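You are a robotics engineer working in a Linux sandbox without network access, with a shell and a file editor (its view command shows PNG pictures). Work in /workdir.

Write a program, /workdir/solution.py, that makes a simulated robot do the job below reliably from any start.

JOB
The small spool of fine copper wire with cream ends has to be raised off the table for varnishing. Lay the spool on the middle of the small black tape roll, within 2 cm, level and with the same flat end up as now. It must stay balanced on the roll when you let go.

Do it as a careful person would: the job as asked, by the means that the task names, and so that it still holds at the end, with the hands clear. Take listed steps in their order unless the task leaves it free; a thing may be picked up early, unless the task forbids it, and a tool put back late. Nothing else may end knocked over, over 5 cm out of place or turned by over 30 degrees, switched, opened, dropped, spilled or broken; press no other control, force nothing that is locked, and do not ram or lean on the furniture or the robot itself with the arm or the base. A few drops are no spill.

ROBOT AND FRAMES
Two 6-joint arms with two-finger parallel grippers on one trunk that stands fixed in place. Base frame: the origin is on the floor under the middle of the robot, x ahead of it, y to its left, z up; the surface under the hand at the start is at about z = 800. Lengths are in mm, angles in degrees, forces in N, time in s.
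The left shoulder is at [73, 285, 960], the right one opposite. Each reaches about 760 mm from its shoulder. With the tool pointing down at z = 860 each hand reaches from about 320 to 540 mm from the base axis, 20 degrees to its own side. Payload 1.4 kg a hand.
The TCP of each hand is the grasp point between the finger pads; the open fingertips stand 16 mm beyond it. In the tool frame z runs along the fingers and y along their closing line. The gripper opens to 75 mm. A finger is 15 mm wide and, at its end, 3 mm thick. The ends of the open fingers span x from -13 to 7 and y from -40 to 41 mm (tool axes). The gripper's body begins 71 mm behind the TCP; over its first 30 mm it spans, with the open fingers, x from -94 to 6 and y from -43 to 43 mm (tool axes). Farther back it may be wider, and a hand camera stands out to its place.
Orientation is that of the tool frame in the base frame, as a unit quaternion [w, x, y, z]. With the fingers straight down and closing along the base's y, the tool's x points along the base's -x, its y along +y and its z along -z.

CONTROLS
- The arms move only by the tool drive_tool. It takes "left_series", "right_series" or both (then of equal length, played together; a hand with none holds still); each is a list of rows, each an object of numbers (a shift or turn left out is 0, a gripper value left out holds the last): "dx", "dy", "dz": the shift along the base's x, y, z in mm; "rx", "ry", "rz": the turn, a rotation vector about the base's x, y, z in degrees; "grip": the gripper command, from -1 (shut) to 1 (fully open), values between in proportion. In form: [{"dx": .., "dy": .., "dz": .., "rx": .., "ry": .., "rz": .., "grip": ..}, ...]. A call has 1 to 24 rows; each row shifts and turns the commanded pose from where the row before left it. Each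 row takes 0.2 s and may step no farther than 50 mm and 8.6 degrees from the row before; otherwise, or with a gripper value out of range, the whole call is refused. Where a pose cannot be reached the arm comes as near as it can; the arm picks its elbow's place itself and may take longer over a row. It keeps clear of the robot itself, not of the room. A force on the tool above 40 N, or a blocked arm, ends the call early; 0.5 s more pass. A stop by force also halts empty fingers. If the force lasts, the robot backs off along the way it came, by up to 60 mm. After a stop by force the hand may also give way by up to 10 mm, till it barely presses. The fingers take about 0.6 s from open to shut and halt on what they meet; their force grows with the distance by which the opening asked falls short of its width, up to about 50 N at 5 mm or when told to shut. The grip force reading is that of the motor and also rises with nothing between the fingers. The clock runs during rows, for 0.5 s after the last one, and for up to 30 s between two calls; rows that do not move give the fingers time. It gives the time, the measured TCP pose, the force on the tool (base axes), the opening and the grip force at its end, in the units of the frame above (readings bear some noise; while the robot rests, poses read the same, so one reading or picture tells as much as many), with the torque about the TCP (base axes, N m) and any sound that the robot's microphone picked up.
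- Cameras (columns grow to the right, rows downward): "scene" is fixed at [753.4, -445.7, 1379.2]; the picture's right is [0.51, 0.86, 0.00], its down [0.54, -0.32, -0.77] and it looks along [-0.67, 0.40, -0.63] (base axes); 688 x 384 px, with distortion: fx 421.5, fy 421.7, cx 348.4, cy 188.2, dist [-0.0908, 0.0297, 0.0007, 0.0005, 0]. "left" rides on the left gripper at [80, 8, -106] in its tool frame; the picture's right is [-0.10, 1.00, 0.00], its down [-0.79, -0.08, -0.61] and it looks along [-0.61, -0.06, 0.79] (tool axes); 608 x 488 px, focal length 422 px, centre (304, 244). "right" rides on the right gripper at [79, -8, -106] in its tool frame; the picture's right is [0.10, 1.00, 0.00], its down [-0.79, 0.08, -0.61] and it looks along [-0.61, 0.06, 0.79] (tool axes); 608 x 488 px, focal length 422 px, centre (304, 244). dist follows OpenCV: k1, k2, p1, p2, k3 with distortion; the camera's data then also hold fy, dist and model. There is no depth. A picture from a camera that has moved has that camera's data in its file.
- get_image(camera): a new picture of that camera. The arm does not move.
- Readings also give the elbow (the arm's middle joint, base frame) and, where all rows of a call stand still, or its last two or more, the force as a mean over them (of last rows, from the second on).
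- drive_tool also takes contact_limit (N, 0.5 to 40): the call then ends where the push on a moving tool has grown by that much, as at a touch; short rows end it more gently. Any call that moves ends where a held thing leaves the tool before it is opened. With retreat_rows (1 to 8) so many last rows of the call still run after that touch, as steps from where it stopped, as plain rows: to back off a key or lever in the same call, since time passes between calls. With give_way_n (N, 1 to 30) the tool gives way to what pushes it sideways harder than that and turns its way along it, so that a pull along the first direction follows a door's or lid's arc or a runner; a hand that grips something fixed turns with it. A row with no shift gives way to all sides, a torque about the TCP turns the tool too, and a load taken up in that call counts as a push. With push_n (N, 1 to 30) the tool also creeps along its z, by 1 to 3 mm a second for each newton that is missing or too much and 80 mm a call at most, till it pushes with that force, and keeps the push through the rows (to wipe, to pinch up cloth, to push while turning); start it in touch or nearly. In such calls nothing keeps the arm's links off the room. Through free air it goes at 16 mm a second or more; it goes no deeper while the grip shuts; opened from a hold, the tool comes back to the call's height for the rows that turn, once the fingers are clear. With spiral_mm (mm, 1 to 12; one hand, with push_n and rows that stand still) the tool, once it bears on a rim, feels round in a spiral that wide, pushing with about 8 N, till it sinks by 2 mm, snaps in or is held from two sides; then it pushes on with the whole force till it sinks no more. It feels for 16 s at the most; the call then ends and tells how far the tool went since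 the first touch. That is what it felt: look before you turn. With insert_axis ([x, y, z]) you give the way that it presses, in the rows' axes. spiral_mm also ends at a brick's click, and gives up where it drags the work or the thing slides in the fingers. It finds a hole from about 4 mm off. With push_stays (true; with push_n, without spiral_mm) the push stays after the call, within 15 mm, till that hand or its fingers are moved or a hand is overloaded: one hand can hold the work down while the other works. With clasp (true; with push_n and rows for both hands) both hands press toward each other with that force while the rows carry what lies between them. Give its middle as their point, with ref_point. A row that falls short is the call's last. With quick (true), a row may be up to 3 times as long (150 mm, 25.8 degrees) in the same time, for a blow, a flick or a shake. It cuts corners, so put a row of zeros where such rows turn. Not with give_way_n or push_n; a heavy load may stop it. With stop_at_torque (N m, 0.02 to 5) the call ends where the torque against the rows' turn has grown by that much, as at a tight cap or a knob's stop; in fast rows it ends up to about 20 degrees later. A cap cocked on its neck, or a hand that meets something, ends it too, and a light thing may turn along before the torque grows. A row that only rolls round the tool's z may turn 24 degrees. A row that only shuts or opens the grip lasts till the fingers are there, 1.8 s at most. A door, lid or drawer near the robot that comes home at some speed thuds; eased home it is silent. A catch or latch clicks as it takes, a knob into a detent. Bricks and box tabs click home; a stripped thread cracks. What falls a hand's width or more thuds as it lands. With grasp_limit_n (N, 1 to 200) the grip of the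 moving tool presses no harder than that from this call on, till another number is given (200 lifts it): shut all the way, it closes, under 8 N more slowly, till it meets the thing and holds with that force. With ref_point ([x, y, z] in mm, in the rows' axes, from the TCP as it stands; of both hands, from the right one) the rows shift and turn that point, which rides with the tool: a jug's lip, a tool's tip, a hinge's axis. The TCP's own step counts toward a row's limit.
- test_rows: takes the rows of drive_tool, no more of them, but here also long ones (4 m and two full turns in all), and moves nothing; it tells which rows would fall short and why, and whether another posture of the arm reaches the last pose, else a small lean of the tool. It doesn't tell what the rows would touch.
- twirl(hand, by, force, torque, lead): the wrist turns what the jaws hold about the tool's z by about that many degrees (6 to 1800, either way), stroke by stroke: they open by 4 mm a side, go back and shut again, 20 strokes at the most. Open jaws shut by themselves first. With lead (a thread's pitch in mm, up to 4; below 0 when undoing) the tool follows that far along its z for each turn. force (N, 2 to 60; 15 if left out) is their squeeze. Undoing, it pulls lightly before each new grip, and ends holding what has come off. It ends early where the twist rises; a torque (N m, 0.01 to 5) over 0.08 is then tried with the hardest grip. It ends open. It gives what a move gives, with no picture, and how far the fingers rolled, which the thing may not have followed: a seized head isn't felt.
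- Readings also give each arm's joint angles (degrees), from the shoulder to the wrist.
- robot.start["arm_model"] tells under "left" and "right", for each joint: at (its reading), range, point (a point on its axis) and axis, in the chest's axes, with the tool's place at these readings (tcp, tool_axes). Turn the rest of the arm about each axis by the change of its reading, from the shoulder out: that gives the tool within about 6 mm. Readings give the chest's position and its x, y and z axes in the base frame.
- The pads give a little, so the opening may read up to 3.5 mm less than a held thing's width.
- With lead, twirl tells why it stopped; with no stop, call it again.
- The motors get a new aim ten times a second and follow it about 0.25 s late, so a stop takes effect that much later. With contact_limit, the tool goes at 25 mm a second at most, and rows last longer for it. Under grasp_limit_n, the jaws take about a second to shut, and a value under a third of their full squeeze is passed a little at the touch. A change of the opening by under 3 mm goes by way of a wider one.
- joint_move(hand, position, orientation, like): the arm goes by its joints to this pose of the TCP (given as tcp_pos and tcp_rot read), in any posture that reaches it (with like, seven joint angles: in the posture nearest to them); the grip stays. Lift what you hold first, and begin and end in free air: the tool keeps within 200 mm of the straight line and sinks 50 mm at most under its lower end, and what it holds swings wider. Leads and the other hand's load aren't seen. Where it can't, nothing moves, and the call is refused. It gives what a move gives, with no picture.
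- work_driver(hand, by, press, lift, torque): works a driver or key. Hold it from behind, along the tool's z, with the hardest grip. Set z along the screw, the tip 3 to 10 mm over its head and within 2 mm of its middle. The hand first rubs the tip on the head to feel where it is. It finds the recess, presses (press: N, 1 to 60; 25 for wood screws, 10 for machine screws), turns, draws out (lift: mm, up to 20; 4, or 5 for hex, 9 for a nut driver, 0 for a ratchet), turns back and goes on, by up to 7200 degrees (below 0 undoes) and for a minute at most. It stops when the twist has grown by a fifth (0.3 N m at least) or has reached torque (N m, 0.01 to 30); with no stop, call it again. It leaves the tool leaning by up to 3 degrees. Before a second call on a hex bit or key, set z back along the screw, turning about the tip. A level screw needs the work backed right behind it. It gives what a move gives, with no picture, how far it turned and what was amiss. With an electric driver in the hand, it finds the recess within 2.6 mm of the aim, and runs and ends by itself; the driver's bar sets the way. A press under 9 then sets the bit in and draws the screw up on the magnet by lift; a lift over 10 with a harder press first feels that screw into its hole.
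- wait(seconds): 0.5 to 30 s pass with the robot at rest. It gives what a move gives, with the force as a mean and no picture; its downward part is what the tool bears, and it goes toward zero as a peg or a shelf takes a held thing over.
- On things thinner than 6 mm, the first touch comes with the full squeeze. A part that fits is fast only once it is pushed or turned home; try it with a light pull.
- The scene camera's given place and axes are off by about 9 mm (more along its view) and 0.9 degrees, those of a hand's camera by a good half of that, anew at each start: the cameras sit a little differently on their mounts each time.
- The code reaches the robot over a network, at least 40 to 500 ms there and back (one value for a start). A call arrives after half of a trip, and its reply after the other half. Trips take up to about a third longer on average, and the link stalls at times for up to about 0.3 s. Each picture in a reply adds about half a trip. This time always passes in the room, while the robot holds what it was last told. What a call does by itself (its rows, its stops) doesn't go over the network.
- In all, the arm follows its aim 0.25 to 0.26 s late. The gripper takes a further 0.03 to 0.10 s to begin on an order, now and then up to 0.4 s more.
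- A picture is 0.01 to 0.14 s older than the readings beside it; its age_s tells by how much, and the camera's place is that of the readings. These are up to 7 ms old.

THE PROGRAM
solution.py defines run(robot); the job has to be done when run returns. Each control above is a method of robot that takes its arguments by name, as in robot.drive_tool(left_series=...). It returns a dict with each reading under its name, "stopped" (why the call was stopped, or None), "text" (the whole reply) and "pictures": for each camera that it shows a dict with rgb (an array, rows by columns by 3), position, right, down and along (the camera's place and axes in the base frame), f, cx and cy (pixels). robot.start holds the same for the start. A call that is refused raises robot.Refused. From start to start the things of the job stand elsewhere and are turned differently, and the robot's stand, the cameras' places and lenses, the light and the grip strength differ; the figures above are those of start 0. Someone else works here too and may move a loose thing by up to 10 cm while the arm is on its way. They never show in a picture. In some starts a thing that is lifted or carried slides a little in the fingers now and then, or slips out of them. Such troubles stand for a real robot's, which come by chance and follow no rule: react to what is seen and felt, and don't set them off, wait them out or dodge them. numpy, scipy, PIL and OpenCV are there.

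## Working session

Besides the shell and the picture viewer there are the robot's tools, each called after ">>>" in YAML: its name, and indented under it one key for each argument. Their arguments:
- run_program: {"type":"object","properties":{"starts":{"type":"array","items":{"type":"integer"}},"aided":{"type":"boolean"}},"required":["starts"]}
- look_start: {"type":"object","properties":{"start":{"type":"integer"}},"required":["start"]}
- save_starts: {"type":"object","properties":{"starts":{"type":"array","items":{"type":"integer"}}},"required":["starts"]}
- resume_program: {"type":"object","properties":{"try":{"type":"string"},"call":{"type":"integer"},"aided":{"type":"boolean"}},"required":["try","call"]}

Start 0 reads:
t: 0.0
left_tcp_pos: [273.2, 12.6, 983.5]
left_tcp_rot: [0.003, 0.002, 1.0, 0.0]
left_contact_force: [0.4, 1.3, -0.9]
left_moment: [-0.01, -0.02, 0.01]
left_gripper_width: 74.9
left_grasp_force: 0.0
left_joint angles: [48.3, 25.6, 0.0, 72.3, 81.8, 90.2, 48.1]
left_elbow: [149.8, 197.3, 1197.2]
right_tcp_pos: [266.8, -289.3, 981.6]
right_tcp_rot: [-0.001, 0.001, 1.0, 0.003]
right_contact_force: [-1.0, -0.3, 0.2]
right_moment: [0.02, -0.01, 0.01]
right_gripper_width: 75.0
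right_grasp_force: 0.1
right_joint angles: [2.2, -4.5, 0.0, 108.6, 76.0, 89.7, 2.3]
right_elbow: [62.0, -300.6, 1221.3]
chest position: [-0.0, -0.2, 960.1]
chest axes: [[1.0, 0.0, 0.0], [0.0, 1.0, 0.0], [0.0, 0.0, 1.0]]
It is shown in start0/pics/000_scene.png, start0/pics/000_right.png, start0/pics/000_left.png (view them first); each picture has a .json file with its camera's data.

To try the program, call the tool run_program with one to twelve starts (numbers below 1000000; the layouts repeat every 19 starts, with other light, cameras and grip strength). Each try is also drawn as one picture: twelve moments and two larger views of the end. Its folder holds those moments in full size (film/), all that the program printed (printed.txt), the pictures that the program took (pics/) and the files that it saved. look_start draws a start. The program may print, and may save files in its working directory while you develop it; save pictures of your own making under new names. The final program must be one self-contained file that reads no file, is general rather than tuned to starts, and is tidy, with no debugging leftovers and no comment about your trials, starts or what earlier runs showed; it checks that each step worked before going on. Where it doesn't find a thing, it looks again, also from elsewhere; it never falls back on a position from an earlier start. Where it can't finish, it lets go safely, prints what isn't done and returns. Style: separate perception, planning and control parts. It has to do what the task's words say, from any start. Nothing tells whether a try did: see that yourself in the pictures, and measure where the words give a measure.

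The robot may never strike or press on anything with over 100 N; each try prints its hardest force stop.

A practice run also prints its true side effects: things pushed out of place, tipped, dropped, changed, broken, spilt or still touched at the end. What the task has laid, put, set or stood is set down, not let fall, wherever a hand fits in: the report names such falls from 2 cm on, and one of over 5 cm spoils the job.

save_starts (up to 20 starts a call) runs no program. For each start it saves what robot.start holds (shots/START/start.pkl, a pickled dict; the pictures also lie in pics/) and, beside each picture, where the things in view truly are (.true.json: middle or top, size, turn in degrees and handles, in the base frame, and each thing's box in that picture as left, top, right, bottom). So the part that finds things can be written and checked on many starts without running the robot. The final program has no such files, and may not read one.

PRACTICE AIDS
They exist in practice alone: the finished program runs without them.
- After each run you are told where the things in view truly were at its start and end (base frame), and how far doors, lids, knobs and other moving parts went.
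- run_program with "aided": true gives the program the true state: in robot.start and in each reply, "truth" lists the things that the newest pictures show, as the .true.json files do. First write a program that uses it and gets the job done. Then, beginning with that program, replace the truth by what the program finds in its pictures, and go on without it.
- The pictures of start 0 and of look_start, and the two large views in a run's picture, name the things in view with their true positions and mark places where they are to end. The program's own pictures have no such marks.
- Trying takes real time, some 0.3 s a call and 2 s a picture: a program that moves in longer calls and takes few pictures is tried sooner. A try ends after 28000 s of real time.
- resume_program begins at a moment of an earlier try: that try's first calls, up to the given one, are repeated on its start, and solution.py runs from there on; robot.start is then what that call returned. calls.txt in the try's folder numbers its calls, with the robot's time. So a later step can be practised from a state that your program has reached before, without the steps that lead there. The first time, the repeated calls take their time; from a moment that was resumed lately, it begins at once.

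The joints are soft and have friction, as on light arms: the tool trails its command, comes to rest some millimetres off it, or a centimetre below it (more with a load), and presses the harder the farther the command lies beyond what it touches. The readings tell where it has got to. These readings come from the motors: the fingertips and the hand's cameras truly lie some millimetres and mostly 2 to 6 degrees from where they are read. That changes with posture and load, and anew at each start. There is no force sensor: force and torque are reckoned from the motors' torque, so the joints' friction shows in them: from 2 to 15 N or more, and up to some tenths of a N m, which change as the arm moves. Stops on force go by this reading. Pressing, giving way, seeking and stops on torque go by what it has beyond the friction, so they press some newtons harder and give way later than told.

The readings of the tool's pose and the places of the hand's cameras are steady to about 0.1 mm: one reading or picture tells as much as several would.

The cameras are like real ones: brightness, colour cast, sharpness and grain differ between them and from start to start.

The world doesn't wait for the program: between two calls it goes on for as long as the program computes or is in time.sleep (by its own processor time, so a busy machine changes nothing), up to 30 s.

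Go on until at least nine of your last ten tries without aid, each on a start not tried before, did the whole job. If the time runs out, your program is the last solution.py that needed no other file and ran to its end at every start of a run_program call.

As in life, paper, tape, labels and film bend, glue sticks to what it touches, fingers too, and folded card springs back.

```bash
cd /workdir; ls -laR . | head -50; cat start0/pics/*.json; nproc; python3 -V
```

```text
.:
total 16
drwxr-xr-x  4 agent agent 4096 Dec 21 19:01 .
drwxr-xr-x 22 root  root  4096 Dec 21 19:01 ..
drwxr-xr-x  2 agent agent 4096 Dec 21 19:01 pics
drwxr-xr-x  3 agent agent 4096 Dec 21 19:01 start0

./pics:
total 8
drwxr-xr-x 2 agent agent 4096 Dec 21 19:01 .
drwxr-xr-x 4 agent agent 4096 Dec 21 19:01 ..

./start0:
total 12
drwxr-xr-x 3 agent agent 4096 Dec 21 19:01 .
drwxr-xr-x 4 agent agent 4096 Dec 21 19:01 ..
drwxr-xr-x 2 agent agent 4096 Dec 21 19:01 pics

./start0/pics:
total 1084
drwxr-xr-x 2 agent agent   4096 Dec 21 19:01 .
drwxr-xr-x 3 agent agent   4096 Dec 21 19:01 ..
-rw-r--r-- 1 agent agent    196 Jan  1  1970 000_left.json
-rw-r--r-- 1 agent agent 343203 Jan  1  1970 000_left.png
-rw-r--r-- 1 agent agent    196 Jan  1  1970 000_right.json
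-rw-r--r-- 1 agent agent 370324 Jan  1  1970 000_right.png
-rw-r--r-- 1 agent agent    274 Jan  1  1970 000_scene.json
-rw-r--r-- 1 agent agent 372612 Jan  1  1970 000_scene.png
{"position": [193.0, 20.4, 1089.4], "right": [0.1012, 0.9948, 0.0009], "down": [0.7823, -0.0801, 0.6177], "along": [0.6145, -0.0618, -0.7864], "f": 421.6, "cx": 304.0, "cy": 244.0, "age_s": 0.029}{"position": [187.0, -297.8, 1088.3], "right": [-0.0961, 0.9954, 0.0061], "down": [0.7877, 0.0723, 0.6118], "along": [0.6085, 0.0636, -0.791], "f": 421.6, "cx": 304.0, "cy": 244.0, "age_s": 0.034}{"position": [753.4, -445.7, 1379.2], "right": [0.5111, 0.8595, 0.0], "down": [0.5436, -0.3233, -0.7746], "along": [-0.6658, 0.3959, -0.6324], "f": 421.5, "cx": 348.4, "cy": 188.2, "fy": 421.7, "dist": [-0.0908, 0.0297, 0.0007, 0.0005, 0], "model": "radial", "age_s": 0.028}2
Python 3.13.15
```

View /workdir/start0/pics/000_scene.png

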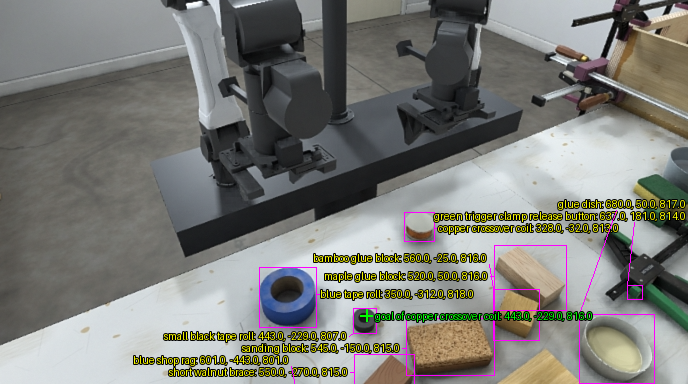

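View /workdir/start0/pics/000_right.png

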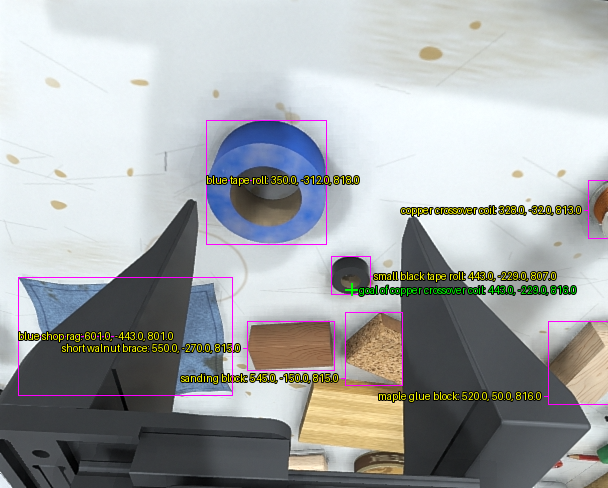

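View /workdir/start0/pics/000_left.png

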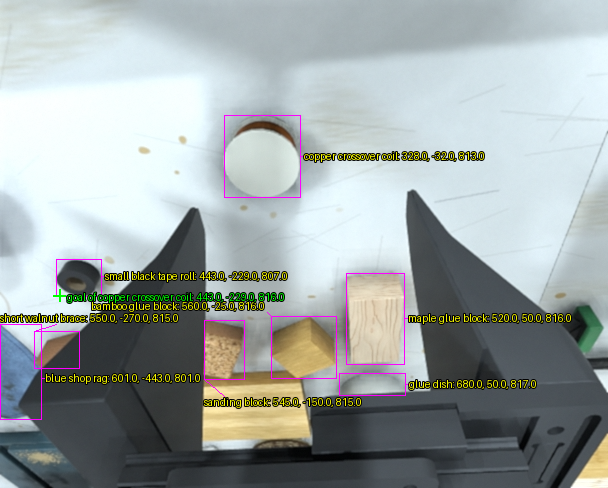

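>>> save_starts:
  starts: [0,1,2,3,4,5,6,7,8,9,10,11,12,13,14,15,16,17,18]

```text
shots/0: start.pkl, pics/000_scene.true.json, pics/000_right.true.json, pics/000_left.true.json
shots/1: start.pkl, pics/000_scene.true.json, pics/000_right.true.json, pics/000_left.true.json
shots/2: start.pkl, pics/000_scene.true.json, pics/000_right.true.json, pics/000_left.true.json
shots/3: start.pkl, pics/000_scene.true.json, pics/000_right.true.json, pics/000_left.true.json
shots/4: start.pkl, pics/000_scene.true.json, pics/000_right.true.json, pics/000_left.true.json
shots/5: start.pkl, pics/000_scene.true.json, pics/000_right.true.json, pics/000_left.true.json
shots/6: start.pkl, pics/000_scene.true.json, pics/000_right.true.json, pics/000_left.true.json
shots/7: start.pkl, pics/000_scene.true.json, pics/000_right.true.json, pics/000_left.true.json
shots/8: start.pkl, pics/000_scene.true.json, pics/000_right.true.json, pics/000_left.true.json
shots/9: start.pkl, pics/000_scene.true.json, pics/000_right.true.json, pics/000_left.true.json
shots/10: start.pkl, pics/000_scene.true.json, pics/000_right.true.json, pics/000_left.true.json
shots/11: start.pkl, pics/000_scene.true.json, pics/000_right.true.json, pics/000_left.true.json
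shots/12: start.pkl, pics/000_scene.true.json, pics/000_right.true.json, pics/000_left.true.json
shots/13: start.pkl, pics/000_scene.true.json, pics/000_right.true.json, pics/000_left.true.json
shots/14: start.pkl, pics/000_scene.true.json, pics/000_right.true.json, pics/000_left.true.json
shots/15: start.pkl, pics/000_scene.true.json, pics/000_right.true.json, pics/000_left.true.json
shots/16: start.pkl, pics/000_scene.true.json, pics/000_right.true.json, pics/000_left.true.json
shots/17: start.pkl, pics/000_scene.true.json, pics/000_right.true.json, pics/000_left.true.json
shots/18: start.pkl, pics/000_scene.true.json, pics/000_right.true.json, pics/000_left.true.json
```

```bash
cd /workdir; ls shots/0 shots/0/pics; cat shots/0/pics/000_scene.true.json; echo; cat shots/0/pics/000_left.true.json; python3 -c "
import pickle
s=pickle.load(open('shots/0/start.pkl','rb'))
for k,v in s.items():
    if k=='pictures':
        for c,p in v.items(): print(c,{a:(b if a!='rgb' else b.shape) for a,b in p.items()})
    else: print(k,repr(v))
"; python3 -c "import cv2,scipy,numpy;print(cv2.__version__,scipy.__version__,numpy.__version__)"; pip list 2>/dev/null
```

```text
shots/0:
pics
start.pkl

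shots/0/pics:
000_left.json
000_left.png
000_left.true.json
000_right.json
000_right.png
000_right.true.json
000_scene.json
000_scene.png
000_scene.true.json
{"time_s": 0.0, "things": [{"name": "copper crossover coil", "centre": [328.0, -32.0, 813.0], "size": [54.0, 54.0, 26.0], "yaw": -174.0, "tilt": 0, "foot_top_z": [800.0, 826.0], "box": [404, 212, 434, 241]}, {"name": "small black tape roll", "centre": [443.0, -229.0, 807.0], "size": [35.0, 34.0, 15.0], "yaw": -95.0, "tilt": 0, "foot_top_z": [800.0, 815.0], "box": [353, 308, 376, 333]}, {"name": "blue tape roll", "centre": [350.0, -312.0, 818.0], "size": [86.0, 84.0, 36.0], "yaw": -90.0, "tilt": 0, "foot_top_z": [800.0, 836.0], "box": [259, 267, 316, 327]}, {"name": "maple glue block", "centre": [520.0, 50.0, 816.0], "size": [100.0, 50.0, 32.0], "yaw": 0.0, "tilt": 0, "foot_top_z": [800.0, 832.0], "box": [494, 245, 566, 310]}, {"name": "short walnut brace", "centre": [550.0, -270.0, 815.0], "size": [85.0, 40.0, 30.0], "yaw": -74.0, "tilt": 0, "foot_top_z": [800.0, 830.0], "box": [354, 354, 414, 394]}, {"name": "bamboo glue block", "centre": [560.0, -25.0, 816.0], "size": [50.0, 50.0, 32.0], "yaw": -62.0, "tilt": 0, "foot_top_z": [800.0, 832.0], "box": [493, 289, 539, 340]}, {"name": "sanding block", "centre": [545.0, -150.0, 815.0], "size": [110.0, 62.0, 30.0], "yaw": -114.0, "tilt": 0, "foot_top_z": [800.0, 830.0], "box": [406, 318, 494, 375]}, {"name": "blue shop rag", "centre": [601.0, -443.0, 801.0], "corners": [[704.0, -525.0, 802.0], [679.0, -333.0, 802.0], [483.0, -357.0, 801.0], [509.0, -550.0, 801.0]], "top_z": 804.0, "box": [295, 386, 306, 393]}, {"name": "green trigger clamp release button", "centre": [637.0, 181.0, 814.0], "handles": [[637.0, 176.0, 814.0]], "moves": "slides", "axis": [0.0, 1.0, 0.0], "now":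 -0.0, "shut_open": [0.0, 5.0], "box": [627, 285, 642, 299]}, {"name": "glue dish", "centre": [680.0, 50.0, 817.0], "size": [92.0, 90.0, 35.0], "yaw": -90.0, "tilt": 0, "foot_top_z": [800.0, 835.0], "box": [579, 314, 654, 383]}]}
{"time_s": 0.0, "things": [{"name": "copper crossover coil", "centre": [328.0, -32.0, 813.0], "size": [54.0, 54.0, 26.0], "yaw": -174.0, "tilt": 0, "foot_top_z": [800.0, 826.0], "box": [224, 115, 300, 197]}, {"name": "small black tape roll", "centre": [443.0, -229.0, 807.0], "size": [35.0, 34.0, 15.0], "yaw": -95.0, "tilt": 0, "foot_top_z": [800.0, 815.0], "box": [56, 259, 101, 296]}, {"name": "blue tape roll", "centre": [350.0, -312.0, 818.0], "size": [86.0, 84.0, 36.0], "yaw": -90.0, "tilt": 0, "foot_top_z": [800.0, 836.0]}, {"name": "maple glue block", "centre": [520.0, 50.0, 816.0], "size": [100.0, 50.0, 32.0], "yaw": 0.0, "tilt": 0, "foot_top_z": [800.0, 832.0], "box": [346, 273, 404, 364]}, {"name": "short walnut brace", "centre": [550.0, -270.0, 815.0], "size": [85.0, 40.0, 30.0], "yaw": -74.0, "tilt": 0, "foot_top_z": [800.0, 830.0], "box": [34, 331, 79, 368]}, {"name": "bamboo glue block", "centre": [560.0, -25.0, 816.0], "size": [50.0, 50.0, 32.0], "yaw": -62.0, "tilt": 0, "foot_top_z": [800.0, 832.0], "box": [271, 316, 336, 378]}, {"name": "sanding block", "centre": [545.0, -150.0, 815.0], "size": [110.0, 62.0, 30.0], "yaw": -114.0, "tilt": 0, "foot_top_z": [800.0, 830.0], "box": [204, 320, 244, 379]}, {"name": "blue shop rag", "centre": [601.0, -443.0, 801.0], "corners": [[704.0, -525.0, 802.0], [679.0, -333.0, 802.0], [483.0, -357.0, 801.0], [509.0, -550.0, 801.0]], "top_z": 804.0, "box": [0, 324, 41, 419]}, {"name": "green trigger clamp release button", "centre": [637.0, 181.0, 814.0], "handles": [[637.0, 176.0, 814.0]], "moves": "slides",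 "axis": [0.0, 1.0, 0.0], "now": -0.0, "shut_open": [0.0, 5.0]}, {"name": "glue dish", "centre": [680.0, 50.0, 817.0], "size": [92.0, 90.0, 35.0], "yaw": -90.0, "tilt": 0, "foot_top_z": [800.0, 835.0], "box": [339, 373, 405, 395]}]}stopped None
text 't: 0.0\nleft_tcp_pos: [273.2, 12.6, 983.5]\nleft_tcp_rot: [0.003, 0.002, 1.0, 0.0]\nleft_contact_force: [0.4, 1.3, -0.9]\nleft_moment: [-0.01, -0.02, 0.01]\nleft_gripper_width: 74.9\nleft_grasp_force: 0.0\nleft_joint angles: [48.3, 25.6, 0.0, 72.3, 81.8, 90.2, 48.1]\nleft_elbow: [149.8, 197.3, 1197.2]\nright_tcp_pos: [266.8, -289.3, 981.6]\nright_tcp_rot: [-0.001, 0.001, 1.0, 0.003]\nright_contact_force: [-1.0, -0.3, 0.2]\nright_moment: [0.02, -0.01, 0.01]\nright_gripper_width: 75.0\nright_grasp_force: 0.1\nright_joint angles: [2.2, -4.5, 0.0, 108.6, 76.0, 89.7, 2.3]\nright_elbow: [62.0, -300.6, 1221.3]\nchest position: [-0.0, -0.2, 960.1]\nchest axes: [[1.0, 0.0, 0.0], [0.0, 1.0, 0.0], [0.0, 0.0, 1.0]]'
t 0.0
left_tcp_pos [273.2, 12.6, 983.5]
left_tcp_rot [0.003, 0.002, 1.0, 0.0]
left_contact_force [0.4, 1.3, -0.9]
left_moment [-0.01, -0.02, 0.01]
left_gripper_width 74.9
left_grasp_force 0.0
left_joint angles [48.3, 25.6, 0.0, 72.3, 81.8, 90.2, 48.1]
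left_elbow [149.8, 197.3, 1197.2]
right_tcp_pos [266.8, -289.3, 981.6]
right_tcp_rot [-0.001, 0.001, 1.0, 0.003]
right_contact_force [-1.0, -0.3, 0.2]
right_moment [0.02, -0.01, 0.01]
right_gripper_width 75.0
right_grasp_force 0.1
right_joint angles [2.2, -4.5, 0.0, 108.6, 76.0, 89.7, 2.3]
right_elbow [62.0, -300.6, 1221.3]
chest position [-0.0, -0.2, 960.1]
chest axes [[1.0, 0.0, 0.0], [0.0, 1.0, 0.0], [0.0, 0.0, 1.0]]
scene {'position': array([ 753.4, -445.7, 1379.2]), 'right': array([0.5111, 0.8595, 0.    ]), 'down': array([ 0.5436, -0.3233, -0.7746]), 'along': array([-0.6658,  0.3959, -0.6324]), 'f': 421.5, 'cx': 348.4, 'cy': 188.2, 'fy': 421.7, 'dist': array([-0.0908,  0.0297,  0.0007,  0.0005,  0.    ]), 'model': 'radial', 'age_s': 0.028, 'rgb': (384, 688, 3)}
right {'position': array([ 187. , -297.8, 1088.3]), 'right': array([-0.0961,  0.9954,  0.0061]), 'down': array([0.7877, 0.0723, 0.6118]), 'along': array([ 0.6085,  0.0636, -0.791 ]), 'f': 421.6, 'cx': 304.0, 'cy': 244.0, 'age_s': 0.034, 'rgb': (488, 608, 3)}
left {'position': array([ 193. ,   20.4, 1089.4]), 'right': array([1.012e-01, 9.948e-01, 9.000e-04]), 'down': array([ 0.7823, -0.0801,  0.6177]), 'along': array([ 0.6145, -0.0618, -0.7864]), 'f': 421.6, 'cx': 304.0, 'cy': 244.0, 'age_s': 0.029, 'rgb': (488, 608, 3)}
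arm_model {'left': {'at': [48.33, 25.58, 0.0, 72.33, 81.85, 90.24, 48.09], 'range': [[-148.0, 173.0], [-88.0, 118.0], [0.0, 0.0], [2.0, 175.0], [-88.0, 88.0], [2.0, 178.0], [-118.0, 118.0]], 'point': [[60.0, 300.0, -40.9], [73.3, 285.0, 0.0], [73.3, 285.0, 0.0], [149.1, 199.9, 238.1], [315.9, 12.5, 263.9], [342.4, -17.3, 190.0], [316.3, 12.2, 154.6]], 'axis': [[0.0, 0.0, -1.0], [0.747, 0.6648, 0.0], [0.0, 0.0, 0.0], [0.747, 0.6648, 0.0], [0.747, 0.6648, 0.0], [0.6648, -0.747, 0.0043], [-0.0059, 0.0005, 1.0]], 'slides': [False, False, False, False, False, False, False], 'tcp': [273.1, 12.4, 23.3], 'tool_axes': [[-1.0, 0.0042, -0.0059], [0.0042, 1.0, -0.0004], [0.0059, -0.0005, -1.0]]}, 'right': {'at': [2.22, -4.47, 0.0, 108.56, 76.02, 89.68, 2.32], 'range': [[-148.0, 173.0], [-88.0, 118.0], [0.0, 0.0], [2.0, 175.0], [-88.0, 88.0], [2.0, 178.0], [-118.0, 118.0]], 'point': [[60.0, -300.0, -40.9], [80.0, -299.2, 0.0], [80.0, -299.2, 0.0], [59.4, -300.0, 263.2], [311.5, -290.2, 261.8], [350.8, -288.7, 187.7], [311.2, -290.1, 152.5]], 'axis': [[0.0, 0.0, 1.0], [-0.0387, 0.9993, 0.0], [0.0, 0.0, 0.0], [-0.0387, 0.9993, 0.0], [-0.0387, 0.9993, 0.0], [-0.9993, -0.0387, 0.002], [-0.0022, 0.0055, -1.0]], 'slides': [False, False, False, False, False, False, False], 'tcp': [267.0, -289.3, 21.6], 'tool_axes': [[-1.0, 0.0018, 0.0022], [0.0018, 1.0, 0.0055], [-0.0022, 0.0055, -1.0]]}}
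4.12.0 1.16.1 2.3.5
```

```bash
cd /workdir; cat > mont.py <<'E'
import pickle,json,numpy as np,cv2
def load(i): return pickle.load(open(f'shots/{i}/start.pkl','rb'))
def truth(i):
    T={}
    for c in ['scene','left','right']:
        for t in json.load(open(f'shots/{i}/pics/000_{c}.true.json'))['things']: T.setdefault(t['name'],t)
    return T
if __name__=='__main__':
  for i in range(19):
    s=load(i);T=truth(i)
    a=T.get('copper crossover coil');b=T.get('small black tape roll')
    print(i,a['centre'],a['size'],b['centre'],b['size'],a['foot_top_z'],s['left_tcp_pos'],s['right_tcp_pos'],s['pictures']['scene']['position'],len(T))
    print('    ',[(n,t.get('centre')) for n,t in T.items() if t is not a and t is not b])
  for k in range(0,19,4):
    rows=[]
    for i in range(k,min(k+4,19)):
        p=load(i)['pictures']
        r=np.hstack([cv2.resize(p[c]['rgb'],(int(p[c]['rgb'].shape[1]*384/p[c]['rgb'].shape[0]),384)) for c in ['scene','left','right']])
        cv2.putText(r,str(i),(5,25),0,1,(255,0,0),2)
        rows.append(r)
    w=min(r.shape[1] for r in rows)
    cv2.imwrite(f'/tmp/m{k}.png',np.vstack([r[:,:w] for r in rows])[...,::-1])
E
python3 mont.py
```

```text
0 [328.0, -32.0, 813.0] [54.0, 54.0, 26.0] [443.0, -229.0, 807.0] [35.0, 34.0, 15.0] [800.0, 826.0] [273.2, 12.6, 983.5] [266.8, -289.3, 981.6] [ 753.4 -445.7 1379.2] 10
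     [('blue tape roll', [350.0, -312.0, 818.0]), ('maple glue block', [520.0, 50.0, 816.0]), ('short walnut brace', [550.0, -270.0, 815.0]), ('bamboo glue block', [560.0, -25.0, 816.0]), ('sanding block', [545.0, -150.0, 815.0]), ('blue shop rag', [601.0, -443.0, 801.0]), ('green trigger clamp release button', [637.0, 181.0, 814.0]), ('glue dish', [680.0, 50.0, 817.0])]
1 [431.0, 295.0, 813.0] [54.0, 54.0, 26.0] [322.0, 102.0, 807.0] [35.0, 34.0, 15.0] [800.0, 826.0] [279.6, 357.2, 1016.7] [269.8, 40.3, 982.2] [ 544.  536. 1526.] 15
     [('blue tape roll', [350.0, -120.0, 818.0]), ('maple glue block', [520.0, 0.0, 816.0]), ('front parallel clamp handle', [213.0, 627.0, 844.0]), ('sponge', [525.0, 428.0, 816.0]), ('bamboo glue block', [560.0, -75.0, 816.0]), ('grey water bowl', [540.0, 548.0, 830.0]), ('green trigger clamp', [585.0, 240.0, 817.0]), ('sanding block', [545.0, -200.0, 815.0]), ('green trigger clamp release button', [637.0, 131.0, 814.0]), ('side parallel clamp jaw', [120.0, 724.0, 886.0]), ('green trigger clamp jaw', [632.0, 193.0, 814.0]), ('glue dish', [680.0, 0.0, 817.0]), ('plywood offcut', [660.0, 462.0, 811.0])]
2 [438.0, 124.0, 813.0] [54.0, 54.0, 26.0] [429.0, -59.0, 807.0] [35.0, 34.0, 15.0] [800.0, 826.0] [358.6, 223.9, 982.7] [260.0, -84.7, 1007.0] [ 914.2  227.5 1795. ] 10
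     [('blue tape roll', [450.0, -307.0, 818.0]), ('maple glue block', [620.0, 50.0, 816.0]), ('sponge', [625.0, 478.0, 816.0]), ('green trigger clamp jaw', [732.0, 243.0, 814.0]), ('green trigger clamp', [685.0, 290.0, 817.0]), ('green trigger clamp release button', [737.0, 181.0, 814.0]), ('bamboo glue block', [660.0, -25.0, 816.0]), ('sanding block', [645.0, -150.0, 815.0])]
3 [420.0, -6.0, 813.0] [54.0, 54.0, 26.0] [418.0, -118.0, 807.0] [35.0, 34.0, 15.0] [800.0, 826.0] [283.5, 430.7, 979.6] [316.5, -235.0, 982.5] [ 940.6 -122.1 1359.5] 16
     [('front parallel clamp handle', [313.0, 627.0, 844.0]), ('blue tape roll', [450.0, -359.0, 818.0]), ('long trigger clamp release button', [263.0, 667.0, 1081.0]), ('front parallel clamp release button', [260.0, 674.0, 844.0]), ('long trigger clamp trigger', [263.0, 686.0, 1128.0]), ('side parallel clamp jaw', [220.0, 724.0, 886.0]), ('long trigger clamp jaw', [263.0, 729.0, 1078.0]), ('front parallel clamp jaw', [270.0, 726.0, 844.0]), ('sanding block', [645.0, -200.0, 815.0]), ('sponge', [625.0, 428.0, 816.0]), ('short walnut brace', [650.0, -320.0, 815.0]), ('side parallel clamp handle', [122.0, 768.0, 887.0]), ('short trigger clamp', [234.0, 816.0, 843.0]), ('grey water bowl', [640.0, 548.0, 830.0])]
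4 [417.0, 87.0, 813.0] [54.0, 54.0, 26.0] [291.0, -263.0, 807.0] [35.0, 34.0, 15.0] [800.0, 826.0] [295.1, 408.8, 982.0] [333.0, -211.7, 982.3] [ 613.7  521.9 1542.5] 16
     [('blue tape roll', [350.0, -351.0, 818.0]), ('sanding block', [545.0, -200.0, 815.0]), ('sponge', [525.0, 428.0, 816.0]), ('short walnut brace', [550.0, -320.0, 815.0]), ('bamboo glue block', [560.0, -75.0, 816.0]), ('grey water bowl', [540.0, 548.0, 830.0]), ('maple glue block', [520.0, 0.0, 816.0]), ('green trigger clamp', [585.0, 240.0, 817.0]), ('bamboo panel', [695.0, -185.0, 809.0]), ('plywood offcut', [660.0, 462.0, 811.0]), ('blue shop rag', [601.0, -494.0, 801.0]), ('green trigger clamp jaw', [632.0, 193.0, 814.0]), ('scrap tray', [695.0, 460.0, 815.0]), ('glue dish', [680.0, 0.0, 817.0])]
5 [390.0, 224.0, 813.0] [54.0, 54.0, 26.0] [404.0, 18.0, 807.0] [35.0, 34.0, 15.0] [800.0, 826.0] [318.4, 230.8, 982.3] [272.3, -8.6, 983.3] [ 485.8 -433.7 1309.4] 11
     [('blue tape roll', [400.0, -123.0, 818.0]), ('maple glue block', [570.0, 0.0, 816.0]), ('sponge', [575.0, 428.0, 816.0]), ('bamboo glue block', [610.0, -75.0, 816.0]), ('green trigger clamp', [635.0, 240.0, 817.0]), ('green trigger clamp jaw', [682.0, 193.0, 814.0]), ('sanding block', [595.0, -200.0, 815.0]), ('green trigger clamp release button', [687.0, 131.0, 814.0]), ('grey water bowl', [590.0, 548.0, 830.0])]
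6 [374.0, -30.0, 813.0] [54.0, 54.0, 26.0] [244.0, 27.0, 807.0] [35.0, 34.0, 15.0] [800.0, 826.0] [313.2, 114.1, 983.0] [305.5, -131.3, 982.9] [ 802.8   69.9 1296.1] 14
     [('blue tape roll', [319.0, -200.0, 818.0]), ('maple glue block', [520.0, 0.0, 816.0]), ('sanding block', [545.0, -200.0, 815.0]), ('bamboo glue block', [560.0, -75.0, 816.0]), ('short walnut brace', [550.0, -320.0, 815.0]), ('green trigger clamp release button', [637.0, 131.0, 814.0]), ('green trigger clamp jaw', [632.0, 193.0, 814.0]), ('green trigger clamp', [585.0, 240.0, 817.0]), ('green trigger clamp trigger', [684.0, 151.0, 813.0]), ('sponge', [525.0, 428.0, 816.0]), ('glue dish', [680.0, 0.0, 817.0]), ('bamboo panel', [695.0, -185.0, 809.0])]
7 [409.0, 365.0, 813.0] [54.0, 54.0, 26.0] [497.0, 217.0, 807.0] [35.0, 34.0, 15.0] [800.0, 826.0] [90.0, 641.2, 986.6] [271.8, 6.1, 983.0] [1017.5  460.1 1356.5] 16
     [('side parallel clamp release button', [118.0, 715.0, 886.0]), ('side parallel clamp jaw', [170.0, 724.0, 886.0]), ('side parallel clamp handle', [72.0, 768.0, 887.0]), ('long trigger clamp release button', [213.0, 667.0, 1081.0]), ('long trigger clamp jaw', [213.0, 729.0, 1078.0]), ('front parallel clamp release button', [210.0, 674.0, 844.0]), ('short trigger clamp', [184.0, 816.0, 843.0]), ('long trigger clamp trigger', [213.0, 687.0, 1128.0]), ('front parallel clamp jaw', [220.0, 726.0, 844.0]), ('blue tape roll', [400.0, -4.0, 818.0]), ('front parallel clamp handle', [263.0, 627.0, 844.0]), ('short trigger clamp jaw', [140.0, 815.0, 774.0]), ('short trigger clamp trigger', [86.0, 814.0, 731.0]), ('short trigger clamp release button', [134.0, 814.0, 712.0])]
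8 [443.0, 58.0, 813.0] [54.0, 54.0, 26.0] [315.0, 76.0, 807.0] [35.0, 34.0, 15.0] [800.0, 826.0] [337.0, 203.9, 982.3] [264.8, -69.6, 982.4] [1051.9  -22.7 1635.8] 10
     [('blue tape roll', [382.0, -150.0, 818.0]), ('maple glue block', [620.0, 50.0, 816.0]), ('sanding block', [645.0, -150.0, 815.0]), ('bamboo glue block', [660.0, -25.0, 816.0]), ('green trigger clamp jaw', [732.0, 243.0, 814.0]), ('sponge', [625.0, 478.0, 816.0]), ('green trigger clamp release button', [737.0, 181.0, 814.0]), ('green trigger clamp', [685.0, 290.0, 817.0])]
9 [418.0, 118.0, 813.0] [54.0, 54.0, 26.0] [342.0, 84.0, 807.0] [35.0, 34.0, 15.0] [800.0, 826.0] [303.1, 251.7, 1031.5] [268.5, -50.0, 982.6] [ 819.6  218.3 1320.7] 8
     [('blue tape roll', [450.0, -80.0, 818.0]), ('front parallel clamp handle', [313.0, 577.0, 844.0]), ('maple glue block', [620.0, -50.0, 816.0]), ('sponge', [625.0, 378.0, 816.0]), ('front parallel clamp release button', [260.0, 624.0, 844.0]), ('bamboo glue block', [660.0, -125.0, 816.0])]
10 [408.0, 177.0, 813.0] [54.0, 54.0, 26.0] [372.0, 6.0, 807.0] [35.0, 34.0, 15.0] [800.0, 826.0] [298.6, 253.7, 982.7] [268.0, -52.5, 1014.0] [ 779.3  235.7 1397.3] 8
     [('blue tape roll', [450.0, -140.0, 818.0]), ('front parallel clamp handle', [313.0, 577.0, 844.0]), ('sponge', [625.0, 378.0, 816.0]), ('maple glue block', [620.0, -50.0, 816.0]), ('green trigger clamp', [685.0, 190.0, 817.0]), ('bamboo glue block', [660.0, -125.0, 816.0])]
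11 [501.0, 182.0, 813.0] [54.0, 54.0, 26.0] [622.0, -114.0, 807.0] [35.0, 34.0, 15.0] [800.0, 826.0] [189.7, 517.7, 986.8] [312.5, -117.7, 982.4] [  80.8 -282.1 1599.4] 16
     [('side parallel clamp release button', [268.0, 565.0, 886.0]), ('side parallel clamp handle', [222.0, 618.0, 887.0]), ('side parallel clamp jaw', [320.0, 574.0, 886.0]), ('short trigger clamp', [334.0, 666.0, 843.0]), ('long trigger clamp release button', [363.0, 517.0, 1081.0]), ('long trigger clamp jaw', [363.0, 579.0, 1078.0]), ('front parallel clamp release button', [360.0, 524.0, 844.0]), ('long trigger clamp trigger', [363.0, 536.0, 1128.0]), ('front parallel clamp jaw', [370.0, 576.0, 844.0]), ('front parallel clamp handle', [413.0, 477.0, 844.0]), ('short trigger clamp jaw', [290.0, 665.0, 774.0]), ('short trigger clamp trigger', [236.0, 664.0, 731.0]), ('blue tape roll', [550.0, -227.0, 818.0]), ('short trigger clamp release button', [284.0, 664.0, 712.0])]
12 [398.0, 258.0, 813.0] [54.0, 54.0, 26.0] [531.0, -79.0, 807.0] [35.0, 34.0, 15.0] [800.0, 826.0] [327.3, 273.2, 1005.8] [263.1, -70.5, 1021.9] [ 963.1  -28.9 1381.2] 9
     [('blue tape roll', [450.0, -102.0, 818.0]), ('sponge', [625.0, 478.0, 816.0]), ('maple glue block', [620.0, 50.0, 816.0]), ('green trigger clamp', [685.0, 290.0, 817.0]), ('front parallel clamp handle', [313.0, 677.0, 844.0]), ('sanding block', [645.0, -150.0, 815.0]), ('green trigger clamp jaw', [732.0, 243.0, 814.0])]
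13 [429.0, 100.0, 813.0] [54.0, 54.0, 26.0] [461.0, -204.0, 807.0] [35.0, 34.0, 15.0] [800.0, 826.0] [280.8, 440.8, 981.7] [299.0, -149.3, 982.2] [ 702.2 -273.5 1598.1] 16
     [('front parallel clamp handle', [313.0, 627.0, 844.0]), ('blue tape roll', [450.0, -299.0, 818.0]), ('side parallel clamp jaw', [220.0, 724.0, 886.0]), ('long trigger clamp jaw', [263.0, 729.0, 1078.0]), ('front parallel clamp jaw', [270.0, 726.0, 844.0]), ('side parallel clamp handle', [122.0, 768.0, 887.0]), ('sponge', [625.0, 428.0, 816.0]), ('short trigger clamp', [234.0, 816.0, 843.0]), ('sanding block', [645.0, -200.0, 815.0]), ('maple glue block', [620.0, 0.0, 816.0]), ('bamboo glue block', [660.0, -75.0, 816.0]), ('grey water bowl', [640.0, 548.0, 830.0]), ('short walnut brace', [650.0, -320.0, 815.0]), ('short trigger clamp jaw', [190.0, 815.0, 774.0])]
14 [396.0, 153.0, 813.0] [54.0, 54.0, 26.0] [375.0, 15.0, 807.0] [35.0, 34.0, 15.0] [800.0, 826.0] [304.4, 251.1, 1029.9] [262.3, -75.6, 982.2] [ 688.4  180.7 1469.8] 7
     [('blue tape roll', [391.0, -200.0, 818.0]), ('maple glue block', [620.0, 0.0, 816.0]), ('front parallel clamp handle', [313.0, 627.0, 844.0]), ('bamboo glue block', [660.0, -75.0, 816.0]), ('sanding block', [645.0, -200.0, 815.0])]
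15 [429.0, 97.0, 813.0] [54.0, 54.0, 26.0] [498.0, 139.0, 807.0] [35.0, 34.0, 15.0] [800.0, 826.0] [284.3, 176.7, 1029.7] [269.8, -45.7, 982.3] [ 787.9  125.3 1467.5] 6
     [('blue tape roll', [450.0, -66.0, 818.0]), ('maple glue block', [620.0, 50.0, 816.0]), ('sanding block', [645.0, -150.0, 815.0]), ('bamboo glue block', [660.0, -25.0, 816.0])]
16 [415.0, 145.0, 813.0] [54.0, 54.0, 26.0] [483.0, -12.0, 807.0] [35.0, 34.0, 15.0] [800.0, 826.0] [275.4, 192.6, 1028.5] [262.8, -76.5, 981.9] [ 683.6  429.7 1424.6] 8
     [('blue tape roll', [470.0, -200.0, 818.0]), ('maple glue block', [570.0, 0.0, 816.0]), ('bamboo glue block', [610.0, -75.0, 816.0]), ('sanding block', [595.0, -200.0, 815.0]), ('sponge', [575.0, 428.0, 816.0]), ('green trigger clamp', [635.0, 240.0, 817.0])]
17 [439.0, 187.0, 813.0] [54.0, 54.0, 26.0] [548.0, -160.0, 807.0] [35.0, 34.0, 15.0] [800.0, 826.0] [320.4, 530.3, 983.9] [309.5, -122.6, 982.5] [ 749.8  831.  1389. ] 15
     [('long trigger clamp release button', [263.0, 617.0, 1081.0]), ('front parallel clamp handle', [313.0, 577.0, 844.0]), ('long trigger clamp jaw', [263.0, 679.0, 1078.0]), ('long trigger clamp trigger', [263.0, 636.0, 1128.0]), ('side parallel clamp jaw', [220.0, 674.0, 886.0]), ('front parallel clamp jaw', [270.0, 676.0, 844.0]), ('blue tape roll', [450.0, -220.0, 818.0]), ('grey water bowl', [640.0, 498.0, 830.0]), ('maple glue block', [620.0, -50.0, 816.0]), ('sponge', [625.0, 378.0, 816.0]), ('side parallel clamp', [505.0, 670.0, 886.0]), ('bamboo glue block', [660.0, -125.0, 816.0]), ('sanding block', [645.0, -250.0, 815.0])]
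18 [442.0, 155.0, 813.0] [54.0, 54.0, 26.0] [410.0, 15.0, 807.0] [35.0, 34.0, 15.0] [800.0, 826.0] [337.7, 206.3, 982.3] [272.1, -32.1, 1006.4] [ 877.7   92.3 1318.1] 12
     [('blue tape roll', [432.0, -200.0, 818.0]), ('maple glue block', [570.0, 0.0, 816.0]), ('sponge', [575.0, 428.0, 816.0]), ('green trigger clamp', [635.0, 240.0, 817.0]), ('green trigger clamp jaw', [682.0, 193.0, 814.0]), ('bamboo glue block', [610.0, -75.0, 816.0]), ('green trigger clamp release button', [687.0, 131.0, 814.0]), ('sanding block', [595.0, -200.0, 815.0]), ('green trigger clamp trigger', [734.0, 151.0, 813.0]), ('front parallel clamp handle', [263.0, 627.0, 844.0])]
```

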